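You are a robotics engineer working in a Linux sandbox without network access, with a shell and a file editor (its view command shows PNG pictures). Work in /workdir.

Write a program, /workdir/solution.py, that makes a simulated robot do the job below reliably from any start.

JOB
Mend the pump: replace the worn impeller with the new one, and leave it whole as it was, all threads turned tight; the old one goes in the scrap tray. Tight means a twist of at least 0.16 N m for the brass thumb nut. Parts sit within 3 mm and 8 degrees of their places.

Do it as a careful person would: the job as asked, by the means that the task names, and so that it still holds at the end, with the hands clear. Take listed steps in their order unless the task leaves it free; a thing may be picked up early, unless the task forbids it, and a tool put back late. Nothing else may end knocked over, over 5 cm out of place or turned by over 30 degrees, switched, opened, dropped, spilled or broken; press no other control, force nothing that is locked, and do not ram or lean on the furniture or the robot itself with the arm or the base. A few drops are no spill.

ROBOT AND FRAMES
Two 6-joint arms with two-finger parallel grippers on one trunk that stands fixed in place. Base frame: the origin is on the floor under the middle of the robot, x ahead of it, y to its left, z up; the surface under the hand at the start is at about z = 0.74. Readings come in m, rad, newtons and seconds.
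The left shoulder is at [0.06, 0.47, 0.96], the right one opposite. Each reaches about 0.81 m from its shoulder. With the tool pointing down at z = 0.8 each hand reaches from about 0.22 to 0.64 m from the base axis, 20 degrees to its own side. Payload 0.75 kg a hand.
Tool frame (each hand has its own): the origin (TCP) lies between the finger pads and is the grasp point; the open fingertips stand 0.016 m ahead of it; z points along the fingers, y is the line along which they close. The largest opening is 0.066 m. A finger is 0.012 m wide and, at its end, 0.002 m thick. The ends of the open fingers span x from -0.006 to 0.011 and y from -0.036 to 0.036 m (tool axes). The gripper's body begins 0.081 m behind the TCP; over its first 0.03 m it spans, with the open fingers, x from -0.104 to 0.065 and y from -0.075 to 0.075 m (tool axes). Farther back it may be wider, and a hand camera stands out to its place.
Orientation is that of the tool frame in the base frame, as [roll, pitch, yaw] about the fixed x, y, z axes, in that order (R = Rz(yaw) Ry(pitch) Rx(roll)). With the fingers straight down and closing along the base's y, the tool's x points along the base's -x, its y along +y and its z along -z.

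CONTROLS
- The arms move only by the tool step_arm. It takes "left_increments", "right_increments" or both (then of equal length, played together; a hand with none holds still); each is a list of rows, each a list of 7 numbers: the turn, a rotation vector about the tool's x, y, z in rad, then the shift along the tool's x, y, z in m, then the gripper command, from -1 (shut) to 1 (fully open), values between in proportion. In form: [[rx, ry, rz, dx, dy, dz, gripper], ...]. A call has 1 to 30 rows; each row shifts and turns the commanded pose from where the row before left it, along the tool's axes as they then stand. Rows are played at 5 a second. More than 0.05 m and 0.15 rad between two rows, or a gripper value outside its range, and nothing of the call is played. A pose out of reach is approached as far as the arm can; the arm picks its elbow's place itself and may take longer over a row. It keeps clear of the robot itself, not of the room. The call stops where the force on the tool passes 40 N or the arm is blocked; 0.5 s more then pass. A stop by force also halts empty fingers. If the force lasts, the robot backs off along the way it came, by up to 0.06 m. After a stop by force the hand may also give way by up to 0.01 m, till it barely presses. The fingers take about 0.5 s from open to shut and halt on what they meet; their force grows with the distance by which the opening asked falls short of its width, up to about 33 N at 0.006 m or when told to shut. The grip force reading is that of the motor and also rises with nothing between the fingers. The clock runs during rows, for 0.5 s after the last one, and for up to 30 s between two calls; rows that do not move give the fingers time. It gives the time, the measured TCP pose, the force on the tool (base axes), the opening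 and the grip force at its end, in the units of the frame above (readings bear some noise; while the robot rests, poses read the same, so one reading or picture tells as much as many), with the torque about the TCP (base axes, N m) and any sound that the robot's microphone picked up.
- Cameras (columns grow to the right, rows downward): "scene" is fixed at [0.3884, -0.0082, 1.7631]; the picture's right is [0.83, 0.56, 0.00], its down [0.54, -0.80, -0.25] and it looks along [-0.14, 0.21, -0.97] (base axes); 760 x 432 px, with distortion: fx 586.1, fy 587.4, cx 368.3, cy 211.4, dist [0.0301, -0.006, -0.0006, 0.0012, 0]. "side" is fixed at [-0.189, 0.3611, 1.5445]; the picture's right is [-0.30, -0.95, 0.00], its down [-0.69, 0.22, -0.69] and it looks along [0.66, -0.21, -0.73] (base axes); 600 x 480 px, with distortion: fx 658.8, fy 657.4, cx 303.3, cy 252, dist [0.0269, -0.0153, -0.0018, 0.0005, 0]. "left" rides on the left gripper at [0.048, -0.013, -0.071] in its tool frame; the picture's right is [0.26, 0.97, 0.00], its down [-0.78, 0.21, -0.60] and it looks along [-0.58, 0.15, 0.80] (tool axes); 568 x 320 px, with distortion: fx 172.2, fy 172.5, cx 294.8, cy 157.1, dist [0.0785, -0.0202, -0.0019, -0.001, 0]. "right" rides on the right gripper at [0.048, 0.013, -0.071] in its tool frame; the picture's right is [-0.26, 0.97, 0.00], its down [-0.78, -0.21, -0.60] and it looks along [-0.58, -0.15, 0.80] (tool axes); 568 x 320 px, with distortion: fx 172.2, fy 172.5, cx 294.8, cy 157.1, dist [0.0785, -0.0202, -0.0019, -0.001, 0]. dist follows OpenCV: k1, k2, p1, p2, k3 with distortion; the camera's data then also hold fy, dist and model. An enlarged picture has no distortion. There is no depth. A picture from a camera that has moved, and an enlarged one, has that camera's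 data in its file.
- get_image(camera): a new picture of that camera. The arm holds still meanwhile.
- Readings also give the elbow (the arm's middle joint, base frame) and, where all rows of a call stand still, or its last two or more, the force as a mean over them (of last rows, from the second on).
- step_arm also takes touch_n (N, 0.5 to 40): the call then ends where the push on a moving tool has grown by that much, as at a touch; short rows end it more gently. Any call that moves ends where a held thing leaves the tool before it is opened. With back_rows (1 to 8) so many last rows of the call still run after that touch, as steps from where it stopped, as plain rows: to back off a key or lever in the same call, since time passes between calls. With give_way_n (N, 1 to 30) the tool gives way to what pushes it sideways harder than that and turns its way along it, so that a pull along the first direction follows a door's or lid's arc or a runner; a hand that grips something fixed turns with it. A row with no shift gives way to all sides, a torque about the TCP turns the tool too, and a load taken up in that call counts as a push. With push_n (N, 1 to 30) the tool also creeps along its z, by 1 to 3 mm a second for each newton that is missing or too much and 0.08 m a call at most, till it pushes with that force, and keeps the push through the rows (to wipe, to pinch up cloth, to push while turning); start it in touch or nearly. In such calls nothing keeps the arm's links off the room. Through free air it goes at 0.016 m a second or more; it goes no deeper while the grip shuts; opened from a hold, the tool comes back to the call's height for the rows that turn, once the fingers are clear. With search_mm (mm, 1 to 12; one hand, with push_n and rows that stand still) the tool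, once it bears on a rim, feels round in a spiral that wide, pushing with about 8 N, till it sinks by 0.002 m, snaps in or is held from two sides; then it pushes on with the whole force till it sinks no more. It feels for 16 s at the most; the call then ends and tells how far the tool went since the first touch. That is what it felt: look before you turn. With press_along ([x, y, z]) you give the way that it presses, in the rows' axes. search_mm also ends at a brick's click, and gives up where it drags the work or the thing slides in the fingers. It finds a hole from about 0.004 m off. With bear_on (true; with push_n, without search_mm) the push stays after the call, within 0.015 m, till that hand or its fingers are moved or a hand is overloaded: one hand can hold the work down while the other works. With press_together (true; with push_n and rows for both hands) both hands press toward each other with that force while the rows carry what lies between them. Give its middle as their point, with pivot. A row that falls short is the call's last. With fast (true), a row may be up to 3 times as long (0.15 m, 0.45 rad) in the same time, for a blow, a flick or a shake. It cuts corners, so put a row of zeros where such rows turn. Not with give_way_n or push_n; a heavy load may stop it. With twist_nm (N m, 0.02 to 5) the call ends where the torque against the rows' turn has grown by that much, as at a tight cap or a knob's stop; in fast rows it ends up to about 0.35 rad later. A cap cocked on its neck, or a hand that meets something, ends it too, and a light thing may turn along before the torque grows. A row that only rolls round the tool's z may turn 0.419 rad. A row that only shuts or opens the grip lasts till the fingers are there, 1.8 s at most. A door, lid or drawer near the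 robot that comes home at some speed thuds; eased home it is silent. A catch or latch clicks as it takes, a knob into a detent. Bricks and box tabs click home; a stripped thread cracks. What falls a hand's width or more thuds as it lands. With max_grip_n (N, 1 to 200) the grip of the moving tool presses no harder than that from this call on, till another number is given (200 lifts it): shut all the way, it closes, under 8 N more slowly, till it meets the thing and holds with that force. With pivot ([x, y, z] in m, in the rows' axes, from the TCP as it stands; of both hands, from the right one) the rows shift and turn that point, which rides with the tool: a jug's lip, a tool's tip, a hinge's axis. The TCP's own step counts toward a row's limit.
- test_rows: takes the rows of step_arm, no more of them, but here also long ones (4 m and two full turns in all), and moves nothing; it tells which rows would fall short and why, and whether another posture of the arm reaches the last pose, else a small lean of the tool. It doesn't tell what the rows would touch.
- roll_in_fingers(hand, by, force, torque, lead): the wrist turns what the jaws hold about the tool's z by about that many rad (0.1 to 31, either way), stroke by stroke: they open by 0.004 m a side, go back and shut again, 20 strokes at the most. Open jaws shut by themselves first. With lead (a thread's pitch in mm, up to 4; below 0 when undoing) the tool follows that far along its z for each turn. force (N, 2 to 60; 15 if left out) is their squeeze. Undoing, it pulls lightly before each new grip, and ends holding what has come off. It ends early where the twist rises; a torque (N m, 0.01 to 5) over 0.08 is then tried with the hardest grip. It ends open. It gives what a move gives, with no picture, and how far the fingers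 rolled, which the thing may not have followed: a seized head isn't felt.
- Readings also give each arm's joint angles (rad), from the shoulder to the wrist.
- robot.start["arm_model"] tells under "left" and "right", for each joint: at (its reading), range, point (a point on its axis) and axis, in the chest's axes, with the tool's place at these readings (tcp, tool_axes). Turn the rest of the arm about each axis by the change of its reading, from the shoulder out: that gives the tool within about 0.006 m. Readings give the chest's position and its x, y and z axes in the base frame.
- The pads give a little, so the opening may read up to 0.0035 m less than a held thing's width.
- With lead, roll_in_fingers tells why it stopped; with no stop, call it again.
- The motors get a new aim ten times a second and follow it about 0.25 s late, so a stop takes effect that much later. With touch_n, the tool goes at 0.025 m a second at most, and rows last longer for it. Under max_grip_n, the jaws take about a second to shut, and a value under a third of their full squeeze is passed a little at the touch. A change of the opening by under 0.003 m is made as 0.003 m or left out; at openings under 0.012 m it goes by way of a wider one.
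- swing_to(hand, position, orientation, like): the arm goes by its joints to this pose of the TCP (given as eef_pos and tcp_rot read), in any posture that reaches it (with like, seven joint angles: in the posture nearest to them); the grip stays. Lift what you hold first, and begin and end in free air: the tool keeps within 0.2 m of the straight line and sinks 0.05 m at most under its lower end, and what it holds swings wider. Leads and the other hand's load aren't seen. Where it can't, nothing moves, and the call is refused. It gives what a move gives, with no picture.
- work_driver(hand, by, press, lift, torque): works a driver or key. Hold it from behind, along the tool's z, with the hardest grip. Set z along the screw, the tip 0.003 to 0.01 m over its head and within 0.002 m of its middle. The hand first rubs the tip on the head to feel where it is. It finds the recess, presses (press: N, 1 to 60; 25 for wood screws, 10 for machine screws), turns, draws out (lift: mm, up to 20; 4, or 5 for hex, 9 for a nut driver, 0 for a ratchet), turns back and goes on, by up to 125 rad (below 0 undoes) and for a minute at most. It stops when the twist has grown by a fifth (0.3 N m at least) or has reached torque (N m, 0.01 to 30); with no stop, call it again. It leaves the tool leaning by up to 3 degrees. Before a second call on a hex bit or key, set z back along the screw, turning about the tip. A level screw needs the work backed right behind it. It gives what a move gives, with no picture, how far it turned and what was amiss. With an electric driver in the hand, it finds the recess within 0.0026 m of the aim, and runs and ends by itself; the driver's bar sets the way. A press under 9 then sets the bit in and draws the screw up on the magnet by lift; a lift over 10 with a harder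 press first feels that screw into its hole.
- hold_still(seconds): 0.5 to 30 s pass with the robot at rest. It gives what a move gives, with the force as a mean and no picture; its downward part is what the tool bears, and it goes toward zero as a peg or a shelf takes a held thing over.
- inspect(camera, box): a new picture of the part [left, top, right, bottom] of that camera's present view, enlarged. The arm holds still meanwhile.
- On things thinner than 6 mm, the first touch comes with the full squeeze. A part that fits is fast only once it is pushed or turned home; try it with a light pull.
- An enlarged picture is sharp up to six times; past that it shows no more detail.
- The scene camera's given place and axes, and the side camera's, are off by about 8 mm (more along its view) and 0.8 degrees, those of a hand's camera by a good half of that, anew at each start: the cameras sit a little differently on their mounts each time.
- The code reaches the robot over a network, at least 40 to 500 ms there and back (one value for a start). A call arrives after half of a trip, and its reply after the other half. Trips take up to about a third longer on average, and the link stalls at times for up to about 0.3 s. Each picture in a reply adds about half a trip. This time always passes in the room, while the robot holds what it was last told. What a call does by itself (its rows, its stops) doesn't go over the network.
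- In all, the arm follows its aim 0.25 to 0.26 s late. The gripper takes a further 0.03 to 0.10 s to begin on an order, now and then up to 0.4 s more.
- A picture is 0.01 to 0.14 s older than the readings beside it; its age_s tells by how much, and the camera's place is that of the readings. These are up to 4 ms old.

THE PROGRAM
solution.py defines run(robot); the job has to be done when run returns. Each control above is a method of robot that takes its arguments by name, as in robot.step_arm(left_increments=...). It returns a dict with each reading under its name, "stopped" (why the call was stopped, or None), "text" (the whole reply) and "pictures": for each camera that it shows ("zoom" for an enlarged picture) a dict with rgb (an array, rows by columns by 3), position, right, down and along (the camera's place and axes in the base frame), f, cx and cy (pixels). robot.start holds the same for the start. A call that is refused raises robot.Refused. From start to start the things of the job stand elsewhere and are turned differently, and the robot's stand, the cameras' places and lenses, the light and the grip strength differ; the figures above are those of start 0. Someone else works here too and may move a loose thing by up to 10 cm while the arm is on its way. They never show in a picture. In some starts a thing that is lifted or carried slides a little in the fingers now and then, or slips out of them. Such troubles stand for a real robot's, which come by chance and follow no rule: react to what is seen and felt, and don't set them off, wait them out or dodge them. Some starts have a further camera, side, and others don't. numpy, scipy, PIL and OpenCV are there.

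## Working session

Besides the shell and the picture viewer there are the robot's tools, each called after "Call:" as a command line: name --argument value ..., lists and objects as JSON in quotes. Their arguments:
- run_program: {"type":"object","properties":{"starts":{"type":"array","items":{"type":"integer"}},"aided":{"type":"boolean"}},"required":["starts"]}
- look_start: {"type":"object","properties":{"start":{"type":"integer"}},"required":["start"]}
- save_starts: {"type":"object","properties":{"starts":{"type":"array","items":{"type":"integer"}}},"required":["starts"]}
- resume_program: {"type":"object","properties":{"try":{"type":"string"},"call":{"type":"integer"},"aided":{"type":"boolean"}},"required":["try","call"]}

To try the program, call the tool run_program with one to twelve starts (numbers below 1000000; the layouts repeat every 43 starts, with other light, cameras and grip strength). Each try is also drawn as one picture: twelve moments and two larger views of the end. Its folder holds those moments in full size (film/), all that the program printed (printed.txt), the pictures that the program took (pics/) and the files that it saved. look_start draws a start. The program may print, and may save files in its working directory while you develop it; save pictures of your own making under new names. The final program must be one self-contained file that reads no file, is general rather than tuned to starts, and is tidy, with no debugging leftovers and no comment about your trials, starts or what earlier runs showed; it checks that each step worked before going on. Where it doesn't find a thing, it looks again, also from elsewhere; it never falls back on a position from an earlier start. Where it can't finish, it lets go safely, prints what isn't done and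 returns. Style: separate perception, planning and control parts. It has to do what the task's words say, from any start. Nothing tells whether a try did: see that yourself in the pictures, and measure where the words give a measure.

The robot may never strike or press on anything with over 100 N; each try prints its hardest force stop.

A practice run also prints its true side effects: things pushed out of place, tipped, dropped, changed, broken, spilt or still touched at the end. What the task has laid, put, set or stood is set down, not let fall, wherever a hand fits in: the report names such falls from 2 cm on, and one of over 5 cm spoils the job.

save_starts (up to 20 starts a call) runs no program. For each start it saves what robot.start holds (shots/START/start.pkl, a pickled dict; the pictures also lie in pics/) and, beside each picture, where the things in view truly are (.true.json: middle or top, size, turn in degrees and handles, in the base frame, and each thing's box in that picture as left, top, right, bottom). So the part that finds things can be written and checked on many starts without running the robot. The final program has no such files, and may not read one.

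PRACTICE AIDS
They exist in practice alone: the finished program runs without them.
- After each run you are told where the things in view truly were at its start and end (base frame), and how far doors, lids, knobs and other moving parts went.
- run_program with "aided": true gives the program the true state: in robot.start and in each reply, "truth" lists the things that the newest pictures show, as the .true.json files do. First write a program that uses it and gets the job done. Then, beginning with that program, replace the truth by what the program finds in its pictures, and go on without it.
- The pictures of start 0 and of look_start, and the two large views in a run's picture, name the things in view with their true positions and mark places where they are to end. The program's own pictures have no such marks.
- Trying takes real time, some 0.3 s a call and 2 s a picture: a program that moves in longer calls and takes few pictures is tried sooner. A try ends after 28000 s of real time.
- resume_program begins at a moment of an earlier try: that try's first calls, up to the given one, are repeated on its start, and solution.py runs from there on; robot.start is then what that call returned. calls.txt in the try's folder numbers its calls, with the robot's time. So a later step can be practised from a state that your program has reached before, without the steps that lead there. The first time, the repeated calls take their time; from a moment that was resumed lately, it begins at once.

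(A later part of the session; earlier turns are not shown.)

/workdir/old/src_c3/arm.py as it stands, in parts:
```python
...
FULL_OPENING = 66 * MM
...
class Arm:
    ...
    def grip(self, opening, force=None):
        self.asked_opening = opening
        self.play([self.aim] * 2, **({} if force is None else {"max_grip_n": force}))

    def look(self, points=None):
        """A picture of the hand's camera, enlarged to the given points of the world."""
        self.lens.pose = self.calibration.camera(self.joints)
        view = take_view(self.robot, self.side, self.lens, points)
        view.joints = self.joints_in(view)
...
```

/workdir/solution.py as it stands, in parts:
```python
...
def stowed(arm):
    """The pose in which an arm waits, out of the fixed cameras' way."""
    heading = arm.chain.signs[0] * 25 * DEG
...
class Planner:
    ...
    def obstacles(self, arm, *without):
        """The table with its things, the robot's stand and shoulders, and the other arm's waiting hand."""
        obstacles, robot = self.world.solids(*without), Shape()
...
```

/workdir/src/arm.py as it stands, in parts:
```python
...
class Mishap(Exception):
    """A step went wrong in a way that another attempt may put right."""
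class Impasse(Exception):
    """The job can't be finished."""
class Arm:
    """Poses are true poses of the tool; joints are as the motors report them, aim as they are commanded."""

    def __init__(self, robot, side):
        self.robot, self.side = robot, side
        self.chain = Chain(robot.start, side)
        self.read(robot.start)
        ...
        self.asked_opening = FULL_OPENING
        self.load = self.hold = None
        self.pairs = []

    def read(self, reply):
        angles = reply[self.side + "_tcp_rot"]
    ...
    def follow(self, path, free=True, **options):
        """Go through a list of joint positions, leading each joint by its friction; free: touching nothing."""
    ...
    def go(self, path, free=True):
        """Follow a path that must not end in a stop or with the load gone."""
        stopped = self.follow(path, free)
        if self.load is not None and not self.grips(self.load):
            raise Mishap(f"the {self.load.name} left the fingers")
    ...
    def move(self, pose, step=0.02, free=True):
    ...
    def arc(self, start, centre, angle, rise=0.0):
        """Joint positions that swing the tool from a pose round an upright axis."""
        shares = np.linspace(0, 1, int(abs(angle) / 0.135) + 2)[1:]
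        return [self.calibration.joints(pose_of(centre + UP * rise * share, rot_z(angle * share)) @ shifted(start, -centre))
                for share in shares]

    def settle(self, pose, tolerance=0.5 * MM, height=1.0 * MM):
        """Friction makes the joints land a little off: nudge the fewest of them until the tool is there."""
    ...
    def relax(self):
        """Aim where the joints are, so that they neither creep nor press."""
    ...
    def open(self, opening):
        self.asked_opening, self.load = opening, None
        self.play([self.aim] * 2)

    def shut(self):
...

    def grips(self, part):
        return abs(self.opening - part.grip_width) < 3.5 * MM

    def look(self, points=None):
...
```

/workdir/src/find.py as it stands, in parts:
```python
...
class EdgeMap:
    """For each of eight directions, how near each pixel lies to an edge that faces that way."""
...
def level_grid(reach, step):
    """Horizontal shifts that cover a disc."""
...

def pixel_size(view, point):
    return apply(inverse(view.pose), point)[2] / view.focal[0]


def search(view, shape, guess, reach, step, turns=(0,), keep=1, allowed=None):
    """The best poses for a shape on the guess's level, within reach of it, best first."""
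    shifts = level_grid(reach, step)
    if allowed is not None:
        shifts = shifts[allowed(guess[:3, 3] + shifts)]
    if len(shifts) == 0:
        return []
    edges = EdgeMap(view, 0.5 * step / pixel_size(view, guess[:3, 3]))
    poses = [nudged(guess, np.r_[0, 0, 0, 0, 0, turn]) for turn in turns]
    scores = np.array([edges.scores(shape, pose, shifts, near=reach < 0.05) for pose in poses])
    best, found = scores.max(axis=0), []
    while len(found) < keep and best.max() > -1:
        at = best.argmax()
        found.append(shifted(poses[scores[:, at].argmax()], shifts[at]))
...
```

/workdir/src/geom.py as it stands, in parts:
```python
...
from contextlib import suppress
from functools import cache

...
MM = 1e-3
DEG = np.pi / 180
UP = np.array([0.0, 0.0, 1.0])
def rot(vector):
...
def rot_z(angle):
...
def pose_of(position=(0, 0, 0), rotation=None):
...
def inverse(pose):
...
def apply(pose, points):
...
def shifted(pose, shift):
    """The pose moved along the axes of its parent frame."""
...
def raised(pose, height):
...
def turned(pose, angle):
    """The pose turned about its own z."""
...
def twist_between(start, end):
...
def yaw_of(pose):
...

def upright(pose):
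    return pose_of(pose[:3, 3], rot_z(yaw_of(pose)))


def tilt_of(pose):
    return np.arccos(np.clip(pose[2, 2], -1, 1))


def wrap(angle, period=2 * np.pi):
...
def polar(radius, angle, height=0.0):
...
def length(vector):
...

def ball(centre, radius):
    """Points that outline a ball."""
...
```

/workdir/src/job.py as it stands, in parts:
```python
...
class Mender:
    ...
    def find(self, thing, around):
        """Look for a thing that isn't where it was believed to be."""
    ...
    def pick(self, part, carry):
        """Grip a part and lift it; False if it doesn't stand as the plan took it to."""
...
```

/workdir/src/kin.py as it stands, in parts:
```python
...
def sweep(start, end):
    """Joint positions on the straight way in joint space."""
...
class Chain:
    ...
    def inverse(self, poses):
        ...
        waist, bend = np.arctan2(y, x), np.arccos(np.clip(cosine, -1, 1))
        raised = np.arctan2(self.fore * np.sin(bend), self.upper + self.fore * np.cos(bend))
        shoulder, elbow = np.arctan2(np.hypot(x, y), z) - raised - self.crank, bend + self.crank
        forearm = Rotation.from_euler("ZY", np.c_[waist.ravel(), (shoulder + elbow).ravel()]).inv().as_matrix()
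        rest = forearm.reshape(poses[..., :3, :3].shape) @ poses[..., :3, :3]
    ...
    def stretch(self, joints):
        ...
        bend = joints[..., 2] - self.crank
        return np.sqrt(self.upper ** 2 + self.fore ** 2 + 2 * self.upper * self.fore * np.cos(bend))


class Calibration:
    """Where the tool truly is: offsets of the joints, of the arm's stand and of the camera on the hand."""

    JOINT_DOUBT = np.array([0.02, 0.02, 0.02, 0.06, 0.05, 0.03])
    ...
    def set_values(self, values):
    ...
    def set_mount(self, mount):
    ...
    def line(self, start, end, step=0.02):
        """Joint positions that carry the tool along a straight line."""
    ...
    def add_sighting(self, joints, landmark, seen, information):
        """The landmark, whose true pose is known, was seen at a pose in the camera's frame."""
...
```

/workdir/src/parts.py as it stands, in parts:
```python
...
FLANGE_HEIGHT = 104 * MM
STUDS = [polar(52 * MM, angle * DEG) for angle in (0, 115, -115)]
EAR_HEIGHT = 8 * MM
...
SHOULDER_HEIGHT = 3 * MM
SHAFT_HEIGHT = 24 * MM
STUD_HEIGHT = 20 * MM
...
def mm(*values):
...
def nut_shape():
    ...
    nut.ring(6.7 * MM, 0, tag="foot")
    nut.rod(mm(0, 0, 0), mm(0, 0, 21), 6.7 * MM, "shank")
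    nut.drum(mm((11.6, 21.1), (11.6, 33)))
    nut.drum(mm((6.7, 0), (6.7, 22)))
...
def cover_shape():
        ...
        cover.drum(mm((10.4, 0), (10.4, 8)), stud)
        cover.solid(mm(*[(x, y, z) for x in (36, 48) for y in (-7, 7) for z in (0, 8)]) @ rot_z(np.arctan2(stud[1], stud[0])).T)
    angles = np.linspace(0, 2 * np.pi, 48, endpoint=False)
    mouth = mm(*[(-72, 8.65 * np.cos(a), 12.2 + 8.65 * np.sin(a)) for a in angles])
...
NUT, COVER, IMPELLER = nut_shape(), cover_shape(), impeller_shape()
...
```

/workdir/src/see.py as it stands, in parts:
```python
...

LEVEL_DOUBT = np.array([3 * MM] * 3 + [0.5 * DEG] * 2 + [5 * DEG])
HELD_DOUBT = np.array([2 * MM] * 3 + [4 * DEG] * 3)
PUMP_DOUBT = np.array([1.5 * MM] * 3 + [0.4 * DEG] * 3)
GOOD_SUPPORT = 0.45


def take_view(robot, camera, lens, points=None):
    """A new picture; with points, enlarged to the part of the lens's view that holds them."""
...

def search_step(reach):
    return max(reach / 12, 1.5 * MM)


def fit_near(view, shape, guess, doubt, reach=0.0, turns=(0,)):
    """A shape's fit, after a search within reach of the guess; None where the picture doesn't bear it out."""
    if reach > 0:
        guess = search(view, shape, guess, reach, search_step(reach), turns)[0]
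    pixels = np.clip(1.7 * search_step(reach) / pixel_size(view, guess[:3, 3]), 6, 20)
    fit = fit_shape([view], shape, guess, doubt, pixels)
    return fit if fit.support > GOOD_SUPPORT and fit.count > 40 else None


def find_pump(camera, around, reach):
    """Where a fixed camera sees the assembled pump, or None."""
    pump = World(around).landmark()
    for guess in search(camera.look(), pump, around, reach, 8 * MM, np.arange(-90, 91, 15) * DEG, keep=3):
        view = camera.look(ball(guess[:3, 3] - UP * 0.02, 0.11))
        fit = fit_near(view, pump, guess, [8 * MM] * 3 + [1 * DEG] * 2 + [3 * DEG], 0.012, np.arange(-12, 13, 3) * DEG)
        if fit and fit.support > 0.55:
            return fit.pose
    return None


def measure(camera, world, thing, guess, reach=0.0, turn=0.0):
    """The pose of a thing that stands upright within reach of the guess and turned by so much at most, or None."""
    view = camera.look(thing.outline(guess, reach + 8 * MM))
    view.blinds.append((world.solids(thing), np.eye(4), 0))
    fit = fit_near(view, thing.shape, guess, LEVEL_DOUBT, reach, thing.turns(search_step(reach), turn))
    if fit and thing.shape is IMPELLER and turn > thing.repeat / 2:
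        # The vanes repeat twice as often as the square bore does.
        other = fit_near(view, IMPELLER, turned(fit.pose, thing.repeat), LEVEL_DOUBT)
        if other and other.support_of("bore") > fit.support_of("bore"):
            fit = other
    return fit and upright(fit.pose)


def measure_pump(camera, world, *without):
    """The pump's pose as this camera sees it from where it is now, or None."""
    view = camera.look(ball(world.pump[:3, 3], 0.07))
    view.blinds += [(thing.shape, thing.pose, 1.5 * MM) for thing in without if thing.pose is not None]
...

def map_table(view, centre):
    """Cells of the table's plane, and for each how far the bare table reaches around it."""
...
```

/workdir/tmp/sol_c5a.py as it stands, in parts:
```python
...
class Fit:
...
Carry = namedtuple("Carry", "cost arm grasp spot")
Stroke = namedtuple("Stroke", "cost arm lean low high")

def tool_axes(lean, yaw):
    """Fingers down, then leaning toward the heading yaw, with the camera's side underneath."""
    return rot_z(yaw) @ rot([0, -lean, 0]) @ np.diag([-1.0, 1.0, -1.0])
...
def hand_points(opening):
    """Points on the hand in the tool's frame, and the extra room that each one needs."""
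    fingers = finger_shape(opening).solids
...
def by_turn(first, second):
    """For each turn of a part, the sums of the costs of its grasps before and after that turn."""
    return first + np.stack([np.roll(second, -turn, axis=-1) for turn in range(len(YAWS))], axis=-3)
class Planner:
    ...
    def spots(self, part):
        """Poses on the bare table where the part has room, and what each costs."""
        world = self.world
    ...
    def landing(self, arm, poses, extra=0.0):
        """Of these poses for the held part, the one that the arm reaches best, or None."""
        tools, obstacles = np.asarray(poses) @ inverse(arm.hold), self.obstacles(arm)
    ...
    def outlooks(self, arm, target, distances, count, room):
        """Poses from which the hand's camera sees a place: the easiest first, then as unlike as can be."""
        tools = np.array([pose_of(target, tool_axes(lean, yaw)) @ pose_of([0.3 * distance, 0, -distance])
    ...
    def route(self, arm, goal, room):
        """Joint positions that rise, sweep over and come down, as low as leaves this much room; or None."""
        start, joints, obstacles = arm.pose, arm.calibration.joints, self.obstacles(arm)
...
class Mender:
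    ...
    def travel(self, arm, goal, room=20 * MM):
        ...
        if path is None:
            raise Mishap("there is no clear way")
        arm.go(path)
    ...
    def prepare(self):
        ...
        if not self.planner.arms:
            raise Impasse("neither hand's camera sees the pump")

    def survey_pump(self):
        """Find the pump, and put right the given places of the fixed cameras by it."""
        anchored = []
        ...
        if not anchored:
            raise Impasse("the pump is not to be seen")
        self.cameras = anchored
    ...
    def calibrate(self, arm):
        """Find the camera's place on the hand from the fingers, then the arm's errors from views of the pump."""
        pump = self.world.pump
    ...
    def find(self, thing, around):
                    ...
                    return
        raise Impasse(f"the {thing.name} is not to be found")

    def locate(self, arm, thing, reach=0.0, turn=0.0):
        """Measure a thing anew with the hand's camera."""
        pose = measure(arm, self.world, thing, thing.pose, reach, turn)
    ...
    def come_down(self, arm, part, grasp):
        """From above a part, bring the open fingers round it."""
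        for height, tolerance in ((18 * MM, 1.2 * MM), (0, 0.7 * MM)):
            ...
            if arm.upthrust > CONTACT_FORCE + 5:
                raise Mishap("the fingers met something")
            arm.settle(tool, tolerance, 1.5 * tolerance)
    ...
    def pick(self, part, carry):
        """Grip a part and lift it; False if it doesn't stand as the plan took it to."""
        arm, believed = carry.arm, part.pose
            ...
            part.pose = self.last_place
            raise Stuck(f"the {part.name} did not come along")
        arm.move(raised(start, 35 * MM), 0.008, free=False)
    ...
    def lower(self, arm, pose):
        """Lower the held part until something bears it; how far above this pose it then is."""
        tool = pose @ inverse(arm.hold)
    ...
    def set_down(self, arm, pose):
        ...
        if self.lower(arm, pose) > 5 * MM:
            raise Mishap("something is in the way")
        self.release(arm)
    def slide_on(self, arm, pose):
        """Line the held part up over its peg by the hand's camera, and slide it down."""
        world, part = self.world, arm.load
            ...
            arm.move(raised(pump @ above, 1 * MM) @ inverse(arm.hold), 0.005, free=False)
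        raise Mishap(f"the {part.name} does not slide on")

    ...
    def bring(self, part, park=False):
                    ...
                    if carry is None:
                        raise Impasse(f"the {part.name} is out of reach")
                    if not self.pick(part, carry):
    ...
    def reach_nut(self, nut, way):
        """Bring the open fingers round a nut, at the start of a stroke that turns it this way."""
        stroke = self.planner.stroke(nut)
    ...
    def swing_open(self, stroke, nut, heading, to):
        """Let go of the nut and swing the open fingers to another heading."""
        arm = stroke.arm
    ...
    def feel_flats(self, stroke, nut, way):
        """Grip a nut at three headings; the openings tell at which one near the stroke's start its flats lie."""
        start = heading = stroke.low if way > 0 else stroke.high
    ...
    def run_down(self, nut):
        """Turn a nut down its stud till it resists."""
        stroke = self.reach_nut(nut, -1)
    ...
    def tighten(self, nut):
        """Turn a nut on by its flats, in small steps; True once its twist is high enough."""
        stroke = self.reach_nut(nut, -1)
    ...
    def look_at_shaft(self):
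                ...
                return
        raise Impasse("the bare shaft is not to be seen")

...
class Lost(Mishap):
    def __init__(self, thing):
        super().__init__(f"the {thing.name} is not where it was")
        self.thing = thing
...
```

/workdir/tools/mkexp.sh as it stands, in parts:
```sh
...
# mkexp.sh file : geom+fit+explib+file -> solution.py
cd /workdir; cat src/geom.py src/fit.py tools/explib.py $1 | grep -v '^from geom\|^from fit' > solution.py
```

View /workdir/tmp/v.png

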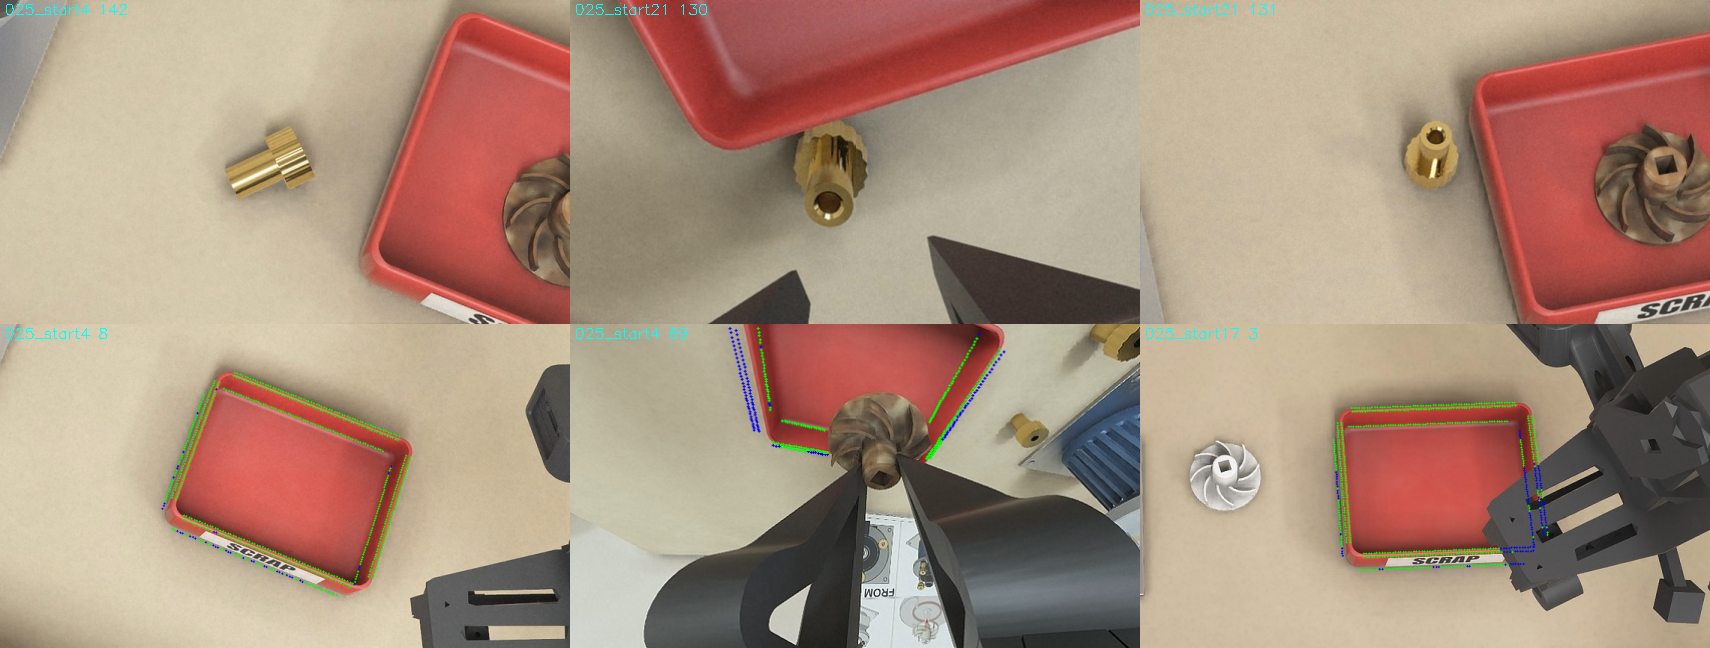

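```bash
cd /workdir; cat tools/resume.py; python - <<'E'
import re
def sub(path,a,b):
    s=open(path).read(); assert s.count(a)==1,(path,a,s.count(a)); open(path,'w').write(s.replace(a,b))
sub('src/geom.py','''def upright(pose):
    return pose_of(pose[:3, 3], rot_z(yaw_of(pose)))


def tilt_of(pose):
    return np.arccos(np.clip(pose[2, 2], -1, 1))
''','''def heading_of(vector):
    return np.arctan2(vector[1], vector[0])


def tilt_of(pose):
    return np.arccos(np.clip(pose[2, 2], -1, 1))


def stands(pose):
    return tilt_of(pose) < 15 * DEG


def levelled(pose):
    """The pose set exactly upright, if it nearly is."""
    return pose_of(pose[:3, 3], rot_z(yaw_of(pose))) if stands(pose) else pose
''')
sub('src/geom.py','''def ball(centre, radius):''','''def is_near(first, second, distance, angle):
    twist = twist_between(first, second)
    return length(twist[:3]) < distance and length(twist[3:]) < angle


def ball(centre, radius):''')
sub('src/parts.py','''    nut.rod(mm(0, 0, 0), mm(0, 0, 21), 6.7 * MM, "shank")
''','''    nut.ring(3 * MM, 0, tag="bore")
    nut.rod(mm(0, 0, 0), mm(0, 0, 21), 6.7 * MM, "shank")
    nut.rod(mm(0, 0, 21), mm(0, 0, 33), 11.65 * MM, "head")
''')
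sub('src/parts.py','''        cover.solid(mm(*[(x, y, z) for x in (36, 48) for y in (-7, 7) for z in (0, 8)]) @ rot_z(np.arctan2(stud[1], stud[0])).T)
''','''        cover.solid(mm(*itertools.product((36, 48), (-7, 7), (0, 8))) @ rot_z(heading_of(stud)).T)
''')
s=open('src/find.py').read()
s=s[:s.index('def pixel_size')]+'''def pixel_size(view, point):
    return max(apply(inverse(view.pose), point)[2], 0.05) / view.focal[0]


def search(view, shape, guesses, shifts, step, keep=1):
    """The best places for a shape, best first: any of the guessed poses, moved by shifts that lie a step apart."""
    if len(shifts) == 0:
        return []
    edges = EdgeMap(view, 0.5 * step / pixel_size(view, guesses[0][:3, 3]))
    scores = np.array([edges.scores(shape, guess, shifts, near=np.abs(shifts).max() < 0.05) for guess in guesses])
    top, found = scores.max(axis=0), []
    while len(found) < keep and top.max() > -1:
        at = top.argmax()
        found.append(shifted(guesses[scores[:, at].argmax()], shifts[at]))
        top[np.linalg.norm(shifts - shifts[at], axis=1) < 25 * MM] = -1
    return found
'''
open('src/find.py','w').write(s)
E
cat > src/world.py <<'E'
from find import *

# ---------------------------------------------------------------------------
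# Perception: what is known of the scene. The world frame is the base frame,
# moved by a little so that the pump stands where it was first seen.
# ---------------------------------------------------------------------------

TABLE_LEVEL = 0.74


class Thing:
    """Something loose that is the same in so many ways when turned about its z.

    Its pose is None while it is held or has never been seen; missing means that it has to be looked for.
    """

    doubt = np.array([3 * MM, 3 * MM, 0.1 * MM, 0.1 * DEG, 0.1 * DEG, 5 * DEG])

    def __init__(self, name, shape, ways):
        self.name, self.shape, self.ways = name, shape, ways
        self.corners = np.vstack([solid.corners for solid in shape.solids])
        self.radius = np.linalg.norm(self.corners[:, :2], axis=1).max()
        self.height = self.corners[:, 2].max()
        self.repeat = 45 * DEG if shape is IMPELLER else 2 * np.pi / ways
        self.pose, self.missing = None, False

    def middle(self, pose):
        return apply(pose, UP * self.height / 2)

    def outline(self, pose, margin):
        """Points that a picture has to hold to show the thing."""
        return ball(self.middle(pose), np.hypot(self.radius, self.height / 2) + margin)

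    def lies(self, pose, step, turn):
        """For each way to rest, upright first, the poses to try in a search on a grid this fine."""
        turn = min(turn, self.repeat / 2)
        count = int(np.ceil(turn / np.clip(2 * step / self.radius, 1 * DEG, 12 * DEG)))
        return [[turned(pose, angle) for angle in np.linspace(-turn, turn, 2 * count + 1)]]

    def aligned(self, pose, like):
        """Of the poses in which the thing is the same as in this one, the one that is turned most like another."""
        turn = yaw_of(inverse(pose) @ like)
        return turned(pose, turn - wrap(turn, 2 * np.pi / self.ways))


class Part(Thing):
    """A part of the pump. Its seat and the top of the peg that it slides onto are given in the pump's frame."""

    doubt = np.array([3 * MM] * 3 + [0.5 * DEG] * 2 + [5 * DEG])

    def __init__(self, name, shape, ways, grip_level, grip_width, seat, peg_top):
        super().__init__(name, shape, ways)
        self.grip_level, self.grip_width = grip_level, grip_width
        self.seat, self.peg_top = pose_of(seat), peg_top


class Nut(Part):
    """A thumb nut. It is top-heavy, so it may also lie on its side or stand on its head."""

    LYING_TILT = 78 * DEG
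    HEAD_LEVEL = 27 * MM

    def __init__(self, name, stud):
        super().__init__(name, NUT, 24, 22 * MM, 21.6 * MM, stud + UP * EAR_HEIGHT, STUD_HEIGHT)
        self.turns_on_stud = 6.6

    def resting(self, rotation):
        """The pose in which the nut, turned like this, rests with its middle over the origin."""
        middle = rotation[:, 2] * self.height / 2
        return pose_of([-middle[0], -middle[1], -(self.corners @ rotation[2]).min()], rotation)

    def lies(self, pose, step, turn):
        spot = [*self.middle(pose)[:2], apply(pose, self.corners)[:, 2].min()]
        lying = [rot_z(yaw) @ rot([0, self.LYING_TILT, 0]) for yaw in np.arange(0, 360, 12) * DEG]
        return [[shifted(self.resting(rotation), spot) for rotation in lie]
                for lie in ([np.eye(3)], lying, [rot([0, np.pi, 0])])]

    def aligned(self, pose, like):
        return turned(pose, yaw_of(inverse(pose) @ like))


class World:
    def __init__(self):
        self.nuts = [Nut(f"{place} nut", stud) for place, stud in zip(("far", "left", "right"), STUDS)]
        self.cover = Part("cover", COVER, 1, 40 * MM, 31.5 * MM, (0, 0, 0), STUD_HEIGHT)
        self.worn, self.new = [Part(name, IMPELLER, 4, 17 * MM, 17.6 * MM, UP * SHOULDER_HEIGHT, SHAFT_HEIGHT)
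                               for name in ("worn impeller", "new impeller")]
        self.tray, self.leaflet = Thing("scrap tray", TRAY, 2), Thing("leaflet", LEAFLET, 1)
        self.things = self.nuts + [self.cover, self.worn, self.new, self.tray, self.leaflet]
        self.shaft = np.eye(4)
        self.cells = self.room = None
        self.place_pump([0.38, 0], 0)

    def place_pump(self, place, yaw):
        """Take it that the assembled pump stands here."""
        self.table = pose_of([*place, TABLE_LEVEL], rot_z(yaw))
        self.pump = raised(self.table, FLANGE_HEIGHT)
        for part in self.nuts + [self.cover, self.worn]:
            part.pose = self.pump @ part.seat

    def on_pump(self, pose):
        if pose is None:
            return False
        place = apply(inverse(self.pump), pose[:3, 3])
        return length(place[:2]) < 65 * MM and place[2] > -10 * MM

    def solids(self, *without):
        """All that stands on the table, as one shape in the world frame."""
        solids = Shape()
        for shape, pose in ((BODY, self.pump), (SEAT, self.pump), (SHAFT, self.pump @ self.shaft)):
            solids = solids.joined(shape, pose, edges=False)
        for thing in self.things:
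            if thing.pose is not None and thing not in without:
                solids = solids.joined(thing.shape, thing.pose, edges=False)
        return solids

    def landmark(self):
        """The pump as it now looks, in its own frame."""
        landmark = BODY.joined(SEAT).joined(SHAFT, self.shaft)
        for thing in self.things:
            if self.on_pump(thing.pose):
                landmark = landmark.joined(thing.shape, inverse(self.pump) @ thing.pose, thing.shape is not IMPELLER)
        return landmark
E
python - <<'E'
s=open('/workdir/src/see.py').read()
head=s[:s.index('def search_step')]
tail=s[s.index('def map_table'):]
head=head.replace('''LEVEL_DOUBT = np.array([3 * MM] * 3 + [0.5 * DEG] * 2 + [5 * DEG])
''','').replace('''GOOD_SUPPORT = 0.45
''','''GOOD_SUPPORT = 0.45
SURE_SUPPORT = 0.55
LEVEL, UPRIGHT = np.eye(3), rot([np.pi / 2, 0, 0])
''')
mid='''def search_step(reach):
    return max(reach / 12, 1.5 * MM)


def best(fits, least=GOOD_SUPPORT):
    """The fit with the most support, or None if none has this much."""
    return max((fit for fit in fits if fit and fit.support > least), key=lambda fit: fit.support, default=None)


def fit_near(view, shape, guesses, doubt, reach=0.0, plane=LEVEL):
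    """A shape's fit, after a search in a plane round the guesses; None where the picture doesn't bear it out."""
    step, guess = search_step(reach), guesses[0]
    if reach > 0:
        guess = search(view, shape, guesses, level_grid(reach, step) @ plane.T, step)[0]
    fit = fit_shape([view], shape, guess, doubt, np.clip(1.7 * step / pixel_size(view, guess[:3, 3]), 6, 20))
    return fit if fit.support > GOOD_SUPPORT and fit.count > 40 else None


def find_pump(camera, world, reach):
    """Where a fixed camera sees the assembled pump, within reach of where it is believed to be; or None."""
    pump, step = world.landmark(), 8 * MM
    guesses = [turned(world.pump, turn) for turn in np.arange(-90, 91, 15) * DEG]
    for guess in search(camera.look(), pump, guesses, level_grid(reach, step), step, keep=3):
        view = camera.look(ball(guess[:3, 3] - UP * 0.02, 0.11))
        finer = [turned(guess, turn) for turn in np.arange(-12, 13, 3) * DEG]
        fit = fit_near(view, pump, finer, [8 * MM] * 3 + [1 * DEG] * 2 + [3 * DEG], 0.012)
        if fit and fit.support > SURE_SUPPORT:
            return fit.pose
    return None


def measure(camera, world, thing, guess, reach=0.0, turn=0.0, plane=LEVEL):
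    """The fit of a thing that rests within reach of the guess and is turned by so much at most, or None."""
    view = camera.look(thing.outline(guess, reach + 8 * MM))
    view.blinds.append((world.solids(thing), np.eye(4), 0))
    lies = thing.lies(guess, search_step(reach), turn) if reach > 0 else [[guess]]
    fit = best(fit_near(view, thing.shape, lie, thing.doubt, reach, plane)
               for lie in (lies[:1] if world.on_pump(guess) else lies))
    if fit and thing.shape is IMPELLER and turn > thing.repeat / 2:
        # The vanes repeat twice as often as the square bore does.
        other = fit_near(view, IMPELLER, [turned(fit.pose, thing.repeat)], thing.doubt)
        if other and other.support_of("bore") > fit.support_of("bore"):
            return other
    return fit


def measure_pump(camera, world):
    """The pump's pose as this camera sees it from where it is now, or None."""
    fit = fit_near(camera.look(ball(world.pump[:3, 3], 0.07)), world.landmark(), [world.pump], PUMP_DOUBT)
    return fit and fit.pose


def measure_shaft(camera, world):
    """How the bare shaft stands in the pump's frame, or None."""
    pump = measure_pump(camera, world)
    if pump is None:
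        return None
    view = camera.look(ball(pump[:3, 3] + UP * SHAFT_HEIGHT / 2, 0.02))
    doubt = [0.5 * MM] * 3 + [0.3 * DEG] * 2 + [5 * DEG]
    fit = best(fit_near(view, SHAFT, [turned(pump, turn)], doubt) for turn in np.arange(-45, 45, 10) * DEG)
    return fit and pose_of(rotation=rot_z(yaw_of(inverse(pump) @ fit.pose)))


def measure_hold(arm, world):
    """The pose, in the tool's frame, of the part that the arm holds, or None. It may have slid between the pads."""
    view = arm.look(arm.load.outline(arm.pose @ arm.hold, 8 * MM))
    view.blinds = view.blinds[:1] + [(world.solids(), np.eye(4), -2 * MM)]
    guesses, pads = [view.tool @ arm.hold], view.tool[:3, :3] @ UPRIGHT
    fit = best(fit_near(view, arm.load.shape, guesses, HELD_DOUBT, reach, pads) for reach in (0, 9 * MM))
    return fit and inverse(view.tool) @ fit.pose


def seek(camera, world, thing, around, reach):
    """Search the table round a place for a thing, and check each candidate in an enlarged view; a fit or None."""
    start = pose_of([*around[:2], TABLE_LEVEL], world.table[:3, :3])
    step = np.clip(thing.radius / 12, 3 * MM, 12 * MM)
    shifts, solids = level_grid(reach, step), world.solids(thing)
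    middles = thing.middle(start) + shifts
    view = camera.look(middles if reach < 0.2 else None)
    view.blinds.append((solids, np.eye(4), 0))
    allowed = solids.distance(middles, 0.01) > 0.004
    if thing is world.tray:
        allowed &= view.pick(view.smooth, middles)[:, 1] > 15
    elif thing is not world.leaflet:
        allowed &= view.shows(middles)
    guesses = sum(thing.lies(start, step, 40 * DEG if thing is world.leaflet else np.pi), [])
    turn = np.pi if isinstance(thing, Part) else 8 * DEG
    return best((measure(camera, world, thing, guess, 3 * step, turn)
                 for guess in search(view, thing.shape, guesses, shifts[allowed], step, keep=3)), SURE_SUPPORT)


'''
open('/workdir/src/see.py','w').write(head+mid+tail)
E
```

```text
"""resume.py RUN : writes tmp/state.py with the arm state saved by that run"""
import sys,pickle,base64
d=pickle.load(open(f'/workdir/runs/{sys.argv[1]}/log.pkl','rb')); d.pop('log')
st=pickle.load(open(f'/workdir/shots/{sys.argv[1].split("start")[1]}/start.pkl','rb'))
lens={k:{a:b for a,b in p.items() if a!='rgb'}|{'shape':p['rgb'].shape} for k,p in st['pictures'].items()}
d['start']={k:v for k,v in st.items() if k!='pictures'}; d['lens']=lens
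open('/workdir/tmp/state.py','w').write('import base64\nSTATE=pickle.loads(base64.b64decode(%r))\n'%base64.b64encode(pickle.dumps(d)))
```

```bash
cd /workdir; cat > tmp/t1.py <<'E'
import sys; sys.path[:0]=['/workdir/src','/workdir/tools']
from vis import *
from see import *
import time,glob
def lv(e):
    e=dict(e); e['rgb']=cv2.imdecode(e['jpg'],1); v=logview(e)
    if e['tool'] is not None: v.blinds=[(finger_shape(0.0326),e['tool'],1.2*MM)]
    return v
w=World(); nut=w.nuts[0]
def test(run,k,reach=0.018,guess=None):
    e=LOGS[run][k]; v=lv(e); g=e['guess'] if guess is None else guess; t=time.time(); out=[]
    for lie in nut.lies(g,search_step(reach),np.pi):
        gs=search(v,NUT,lie,level_grid(reach,search_step(reach)),search_step(reach))[0]
        f=fit_shape([v],NUT,gs,nut.doubt,np.clip(1.7*search_step(reach)/pixel_size(v,gs[:3,3]),6,20)); out.append(f)
    b=max(out,key=lambda f:f.support)
    print(run,k,'hand' if e['tool'] is not None else 'fixd','old %.2f'%e['support'],' '.join('%.2f/%d'%(f.support,f.count) for f in out),(nut.middle(b.pose)*1e3).round(1),'tilt %.1f'%(tilt_of(b.pose)/DEG),'%.1fs'%(time.time()-t))
    return v,b
LOGS={r:loadlog(r)['log'] for r in ('025_start4','025_start21','023_start5','025_start6','025_start17')}
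if __name__=='__main__':
    ims=[]
    for r,k in (('025_start4',142),('025_start21',130),('025_start21',131)):
        v,b=test(r,k); ims.append(cv2.resize(draw(v,[b],1,1),(570,324)))
    cv2.imwrite('/workdir/tmp/v.png',np.hstack(ims))
    for r in LOGS:
        n=0
        for k,e in enumerate(LOGS[r]):
            if e['tag']=='nut' and abs(e['fit'][2,3]-.74)<.004 and e['support']>.49 and n<7: n+=1; test(r,k)
E
python tmp/t1.py
```

```text
025_start4 142 fixd old 0.37 0.37/171 0.76/231 0.45/232 [ 359.2 -177.4  752.4] tilt 77.7 1.8s
025_start21 130 hand old 0.39 0.39/171 0.41/209 0.70/224 [ 406.7 -189.8  756.6] tilt 179.4 1.5s
025_start21 131 fixd old 0.59 0.59/181 0.43/226 0.69/230 [ 406.3 -189.2  759.3] tilt 179.7 1.8s
025_start4 37 hand old 0.69 0.70/197 0.30/228 0.23/226 [ 388.2 -134.7  757.2] tilt 0.2 1.5s
025_start4 48 hand old 0.68 0.66/178 0.22/228 0.25/226 [259.5  52.8 756.7] tilt 0.3 1.5s
025_start4 59 hand old 0.68 0.67/178 0.24/211 0.24/222 [ 309.5 -137.2  757.1] tilt 0.4 1.5s
025_start4 101 hand old 0.75 0.74/194 0.33/227 0.28/223 [ 388.3 -134.3  757.1] tilt 0.3 1.4s
025_start4 102 hand old 0.71 0.72/206 0.32/224 0.26/222 [ 388.4 -134.4  757. ] tilt 0.4 1.3s
025_start4 118 hand old 0.76 0.74/180 0.24/226 0.29/226 [259.8  52.9 756.8] tilt 0.2 0.9s
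025_start4 119 hand old 0.61 0.64/195 0.28/225 0.26/225 [259.4  53.  757.1] tilt 0.3 0.9s
025_start21 32 hand old 0.70 0.69/194 0.30/227 0.23/225 [ 402.  -119.5  756.7] tilt 0.5 0.9s
025_start21 43 hand old 0.65 0.64/174 0.29/211 0.30/222 [241.9 149.5 756.4] tilt 0.5 0.9s
025_start21 54 hand old 0.67 0.66/178 0.29/209 0.24/226 [ 323.7 -120.5  756.4] tilt 0.4 0.9s
025_start21 94 hand old 0.74 0.71/194 0.30/228 0.28/225 [ 402.  -119.4  756.4] tilt 0.3 1.3s
025_start21 95 hand old 0.69 0.69/205 0.27/212 0.22/226 [ 401.8 -119.2  756.8] tilt 0.2 1.0s
025_start21 111 hand old 0.74 0.70/172 0.30/219 0.31/224 [241.8 149.1 755.5] tilt 0.4 1.3s
025_start21 112 hand old 0.58 0.60/187 0.23/225 0.26/213 [241.3 149.6 757.2] tilt 0.5 1.4s
023_start5 33 hand old 0.67 0.67/191 0.29/227 0.24/224 [288.8   4.9 757. ] tilt 0.4 1.2s
023_start5 44 hand old 0.64 0.66/185 0.20/225 0.23/225 [274.1  86.  757.7] tilt 0.3 1.1s
023_start5 55 hand old 0.64 0.63/181 0.22/208 0.22/224 [ 449.6 -151.   757.4] tilt 0.1 1.0s
023_start5 104 hand old 0.68 0.69/192 0.36/228 0.26/224 [288.7   4.5 756.9] tilt 0.3 1.1s
025_start6 37 hand old 0.66 0.67/186 0.27/227 0.23/224 [296.  135.3 757. ] tilt 0.3 1.1s
025_start6 48 hand old 0.62 0.59/154 0.29/212 0.38/219 [294.4  38.5 755.7] tilt 0.2 1.4s
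025_start6 59 hand old 0.67 0.66/182 0.22/209 0.22/224 [311.6 -42.6 757.1] tilt 0.1 1.4s
025_start6 101 hand old 0.69 0.70/182 0.23/228 0.23/225 [296.  134.7 756.5] tilt 0.2 1.1s
025_start6 102 hand old 0.63 0.64/198 0.28/226 0.23/224 [296.1 134.8 757. ] tilt 0.5 1.5s
025_start6 118 hand old 0.70 0.69/153 0.33/213 0.47/221 [294.4  37.5 753.8] tilt 0.0 1.4s
025_start6 119 hand old 0.52 0.51/163 0.19/135 0.28/221 [294.5  38.8 756.8] tilt 0.3 1.4s
025_start17 32 hand old 0.67 0.68/187 0.23/227 0.22/222 [ 321.9 -186.1  757. ] tilt 0.3 1.3s
025_start17 43 hand old 0.70 0.66/181 0.24/211 0.22/224 [480.4  96.4 756.7] tilt 0.3 1.4s
025_start17 54 hand old 0.63 0.64/172 0.26/216 0.27/224 [ 513.2 -203.5  756.6] tilt 0.4 1.4s
025_start17 98 hand old 0.72 0.69/179 0.27/211 0.25/223 [ 322.3 -186.6  757.1] tilt 0.3 1.4s
025_start17 99 hand old 0.63 0.64/196 0.24/227 0.18/222 [ 322.  -186.9  757.6] tilt 0.2 1.6s
025_start17 115 hand old 0.76 0.72/179 0.28/212 0.27/224 [480.9  96.6 755.9] tilt 0.3 1.5s
025_start17 116 hand old 0.67 0.66/193 0.25/227 0.18/224 [480.2  96.7 756.7] tilt 0.2 1.5s
```

View /workdir/tmp/v.png

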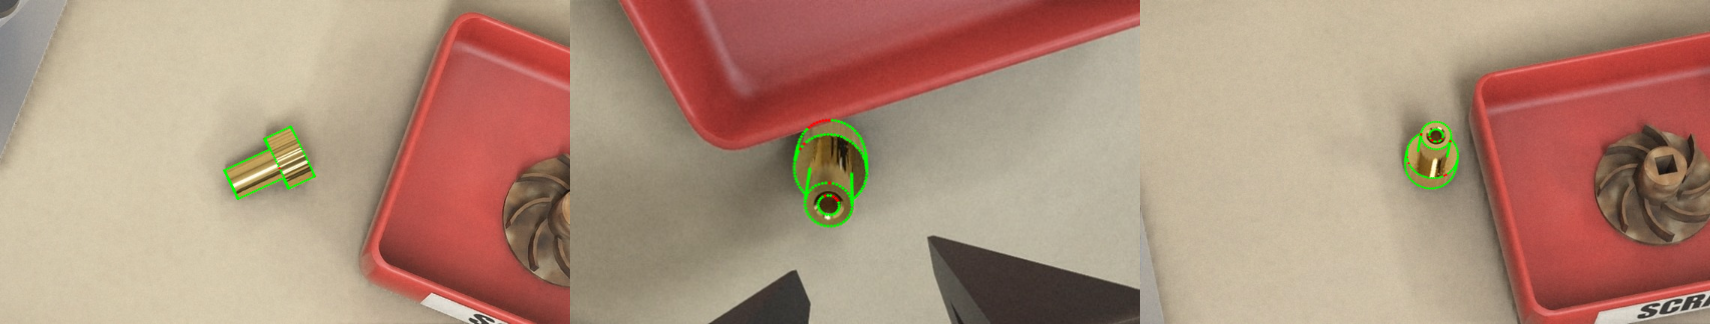

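```bash
cd /workdir; python - <<'E'
def sub(path,a,b):
    s=open(path).read(); assert s.count(a)==1,(path,a,s.count(a)); open(path,'w').write(s.replace(a,b))
sub('src/kin.py','''        return np.sqrt(self.upper ** 2 + self.fore ** 2 + 2 * self.upper * self.fore * np.cos(bend))
''','''        return np.sqrt(self.upper ** 2 + self.fore ** 2 + 2 * self.upper * self.fore * np.cos(bend))

    def room(self, joints):
        """How far the joints are from the nearest of their limits."""
        return np.minimum(joints - self.limits[:, 0], self.limits[:, 1] - joints).min(axis=-1)
''')
sub('src/kin.py','''        raised = np.arctan2(self.fore * np.sin(bend), self.upper + self.fore * np.cos(bend))
        shoulder, elbow = np.arctan2(np.hypot(x, y), z) - raised - self.crank, bend + self.crank
''','''        lift = np.arctan2(self.fore * np.sin(bend), self.upper + self.fore * np.cos(bend))
        shoulder, elbow = np.arctan2(np.hypot(x, y), z) - lift - self.crank, bend + self.crank
''')
sub('src/world.py','''    def outline(self, pose, margin):''','''    def bottom(self, pose):
        return apply(pose, self.corners)[:, 2].min()

    def outline(self, pose, margin):''')
sub('src/world.py','''apply(pose, self.corners)[:, 2].min()]
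        lying''','''self.bottom(pose)]
        lying''')
E
cat > src/plan.py <<'E'
from see import *
from kin import *

# ---------------------------------------------------------------------------
# Planning: grasps, parking spots, strokes and routes. A part is gripped with
# the pads parallel to its axis; the hand may lean to reach farther.
# ---------------------------------------------------------------------------

LEANS = np.arange(-30, 51, 5) * DEG
TIPPING_LEANS = np.arange(-45, 51, 5) * DEG
YAWS = np.arange(24) * 15 * DEG
RELAY_COST = 4.0
NEAREST, FARTHEST = 0.27, 0.585
PADS = pose_of(mm(3.5, 0, 10.3))
FINGER_PLAY = 11 * MM
LOOSE_RISE = 6 * MM

# direct: the part goes to its goal; else to the spot, or to any spot if that is None.
Carry = namedtuple("Carry", "cost arm grasp width direct spot")
Stroke = namedtuple("Stroke", "cost arm lean low high")


def cheapest(plans):
    return min((plan for plan in plans if plan and np.isfinite(plan.cost)), key=lambda plan: plan.cost, default=None)


def lean_cost(lean):
    return (lean / (25 * DEG)) ** 2


def tool_axes(lean, yaw):
    """Fingers down, then leaning toward the heading yaw, with the camera's side underneath."""
    return rot_z(yaw) @ rot([0, -lean, 0]) @ np.diag([-1.0, 1.0, -1.0])


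def pinch_at(point, lean, yaw):
    """The tool's pose with a point between the middles of its pads."""
    return pose_of(point, tool_axes(lean, yaw)) @ inverse(PADS)


def grasp_of(part, lean, yaw):
    """The tool's pose in the part's frame, with the fingertips ending at the grip level."""
    return pinch_at(UP * (part.grip_level + 5.5 * MM * np.cos(lean) + 4.8 * MM * abs(np.sin(lean))), lean, yaw)


@cache
def grasps_of(part):
    return np.array([[grasp_of(part, lean, yaw) for yaw in YAWS] for lean in LEANS])


def stances(part, hold):
    """Ways to put down a part that is held like this, best first: each has a cost and the part's pose over the spot.

    A nut that is held too far askew to be stood up is laid down, foot toward x.
    """
    askew = np.arccos(np.clip(-hold[2, 2], -1, 1))
    if not isinstance(part, Nut):
        return [(0.0, np.eye(4))]
    options = [(lean_cost(askew), np.eye(4))] if askew < 53 * DEG else []
    for lean in TIPPING_LEANS:
        rotation = tool_axes(lean, 0) @ hold[:3, :3]
        tilt = tilt_of(rotation)
        if 74 * DEG < tilt < 112 * DEG or tilt > 176 * DEG:
            cost = 3 * RELAY_COST + lean_cost(lean) + ((tilt - 85 * DEG) / (15 * DEG)) ** 2
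            options.append((cost, part.resting(rot_z(-heading_of(-rotation[:, 2])) @ rotation)))
    return sorted(options, key=lambda option: option[0])


@cache
def hand_points(opening):
    """Points on the hand in the tool's frame, and the extra room that each one needs."""
    fingers = finger_shape(opening).solids
    blades = [np.linspace(finger.corners[:4], finger.corners[4:], 10).reshape(-1, 3) for finger in fingers[::2]]
    knuckles = [finger.corners for finger in fingers[1::2]]
    boxes = [mm(*itertools.product(*sides)) for sides in (
        ((-35, 0, 35), (-75, -45, -15, 15, 45, 75), (-81, -111)), ((-113, -85, -60), (-23, 23), (-90, -140)),
        ((38, 66), (-28, 0, 28), (-62, -90)), ((-35, 35), (-35, 35), (-150, -190, -230)))]
    groups = [np.vstack(group) for group in (blades, knuckles, boxes)]
    return np.vstack(groups), np.repeat(mm(0, 4, 10), [len(group) for group in groups])


def clearance(obstacles, tools, opening, most, load=np.zeros((0, 3))):
    """For each pose of the tool, how far the hand and its load stay from the obstacles."""
    points, extra = hand_points(round(opening, 3))
    points, extra, gaps = np.vstack([points, load]), np.r_[extra, np.zeros(len(load))], []
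    for batch in np.array_split(tools, len(tools) // 500 + 1):
        placed = points @ batch[:, :3, :3].swapaxes(1, 2) + batch[:, None, :3, 3]
        distance = obstacles.distance(placed.reshape(-1, 3), most + extra.max()).reshape(len(batch), -1)
        gaps.append(np.minimum((distance - extra).min(axis=1), most))
    return np.concatenate(gaps)


def strain(arm, tools):
    """How hard each pose of the tool is for the arm, more so where something just went wrong; infinite if too hard."""
    joints = arm.calibration.joints(tools)
    stretch = arm.chain.stretch(joints)
    cost = (np.maximum(stretch - 0.5, 0) / 0.05) ** 2 + (np.maximum(stretch - 0.55, 0) / 0.015) ** 2
    for setback in arm.setbacks:
        cost = cost + 2 * np.exp(-np.sum((joints - setback) ** 2, axis=-1) / 0.5 ** 2)
    possible = (stretch > NEAREST) & (stretch < FARTHEST) & (arm.chain.room(joints) > 0.1) & (joints[..., 4] > 0.3)
    return np.where(possible, cost, np.inf), joints


def grip_costs(arm, tools, width, obstacles=None, spare_spin=True):
    """The cost of gripping something this wide at these poses of the tool; without obstacles, a lower bound of it."""
    cost, joints = strain(arm, tools)
    if spare_spin:
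        cost = np.where(np.abs(joints[..., 5]) < 2.7, cost + (joints[..., 5] / 3) ** 4, np.inf)
    possible = np.isfinite(cost)
    if obstacles is not None and possible.any():
        gap = clearance(obstacles, tools[possible], width + FINGER_PLAY, 12 * MM)
        cost[possible] += np.where(gap > 1.5 * MM, ((12 * MM - gap) / (8 * MM)) ** 2, np.inf)
    return cost


def can_pass(arm, joints):
    return (arm.chain.stretch(joints) < FARTHEST + 0.012) & (arm.chain.room(joints) > 0.04)


def ceiling(arm, pose):
    """The level up to which the arm can take the tool straight up from a pose."""
    rises = np.arange(1, 90) * 5 * MM
    possible = can_pass(arm, arm.calibration.joints(np.array([raised(pose, rise) for rise in rises])))
    return pose[2, 3] + np.r_[0, rises][np.argmin(np.r_[possible, False])]


def stowed(arm):
    """The pose in which an arm waits, out of the fixed cameras' way."""
    heading = np.sign(arm.chain.shoulder[1]) * 10 * DEG
    return pose_of(arm.chain.shoulder + polar(0.22, heading, 0.1), tool_axes(0, heading))


def by_turn(first, second):
    """For each turn of a part, the sums of the costs of its grasps before and after that turn."""
    return first + np.stack([np.roll(second, -turn, axis=-1) for turn in range(len(YAWS))], axis=-3)


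class Planner:
    def __init__(self, world, arms):
        self.world, self.arms = world, arms
        self.cover_spot = None

    def goal_of(self, part):
        """Where a part belongs once the pump is open, and in how many ways it may stand there."""
        world = self.world
        if part is world.worn:
            return raised(world.tray.pose, 4 * MM), len(YAWS)
        if part is world.new:
            return world.pump @ world.shaft @ part.seat, part.ways
        return raised(world.pump @ part.seat, LOOSE_RISE * isinstance(part, Nut)), part.ways

    def is_home(self, part):
        goal, _ = self.goal_of(part)
        miss = apply(inverse(goal), part.pose[:3, 3])
        if part is self.world.worn:
            return bool(np.all(np.abs(miss) < mm(35, 50, 12)))
        if isinstance(part, Nut):
            return length(miss[:2]) < 2.5 * MM and -LOOSE_RISE - 4 * MM < miss[2] < 3 * MM
        return is_near(goal, part.aligned(part.pose, goal), 3 * MM, 10 * DEG)

    def obstacles(self, arm, *without):
        """The table with its things, the robot's stand and shoulders, and the other arm's waiting hand."""
        obstacles, robot = self.world.solids(*without), Shape()
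        obstacles.block((-1, -1, 0), (1.5, 1, TABLE_LEVEL))
        robot.block((-0.3, -0.65, 0), (0.18, 0.65, 0.835))
        for side in (-1, 1):
            robot.drum([(0.09, 0.835), (0.09, 1.3)], arm.chain.shoulder * [1, side, 1])
        robot.drum([(0.04, 1.03), (0.11, 1.12), (0.11, 1.35)], stowed(arm)[:3, 3] * [1, -1, 1])
        return obstacles.joined(robot, arm.calibration.stand)

    def spots(self, part):
        """Poses on the bare table where the part has room, and what each costs."""
        world = self.world
        room = np.minimum(world.room, world.solids(part).distance(world.cells + UP * 3 * MM, 0.2))
        if self.cover_spot is not None and part is not world.cover and world.on_pump(world.cover.pose):
            room = np.minimum(room, np.linalg.norm(world.cells - self.cover_spot[:3, 3], axis=1) - world.cover.radius)
        room, away = room - part.radius, np.linalg.norm(world.cells - world.table[:3, 3], axis=1)
        cost = (np.maximum(55 * MM - room, 0) / (20 * MM)) ** 2 + np.maximum(1 - room / 0.1, 0) + (away / 0.25) ** 2
        chosen = (room > 8 * MM) & (away < 0.34)
        return np.array([pose_of(cell) for cell in world.cells[chosen]]).reshape(-1, 4, 4), cost[chosen]

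    def keep_room_for_cover(self):
        carry = self.carry(self.world.cover, park=True)
        self.cover_spot = carry and carry.spot

    def carry(self, part, park=False):
        """The first leg of an upright part's way to its goal: straight there or to a spot on the table; or None."""
        (goal, ways), grasps, width = self.goal_of(part), grasps_of(part), part.grip_width
        obstacles = {arm: self.obstacles(arm, part) for arm in self.arms}
        leaning, takes, gives, plan = lean_cost(LEANS[:, None]), {}, {}, None
        for arm in self.arms:
            takes[arm] = grip_costs(arm, part.pose @ grasps, width, obstacles[arm]) + leaning
            ends = grip_costs(arm, goal @ grasps, width, obstacles[arm])
            gives[arm] = np.tile(ends.reshape(len(LEANS), ways, -1).min(axis=1), ways)
            total = takes[arm] + gives[arm]
            if not park:
                plan = cheapest([plan, Carry(total.min(), arm, grasps.reshape(-1, 4, 4)[total.argmin()], width, True, None)])
        if plan and plan.cost < RELAY_COST + 2:
            return plan

        def relay(spot, cost, obstacles):
            there = {arm: grip_costs(arm, spot @ grasps, width, obstacles.get(arm)) for arm in self.arms}
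            onward = np.min([by_turn(gives[arm] + leaning, there[arm]).min(axis=(1, 2)) for arm in self.arms], axis=0)
            totals = np.array([by_turn(takes[arm], there[arm]) + onward[:, None, None] for arm in self.arms])
            arm, turn, lean, yaw = np.unravel_index(totals.argmin(), totals.shape)
            cost += totals.min() / 2 + RELAY_COST
            return Carry(cost, self.arms[arm], grasps[lean, yaw], width, False, turned(spot, YAWS[turn]))

        options = sorted(((relay(spot, cost, {}).cost, cost, spot) for spot, cost in zip(*self.spots(part))),
                         key=lambda option: option[0])
        for tried, (bound, cost, spot) in enumerate(options):
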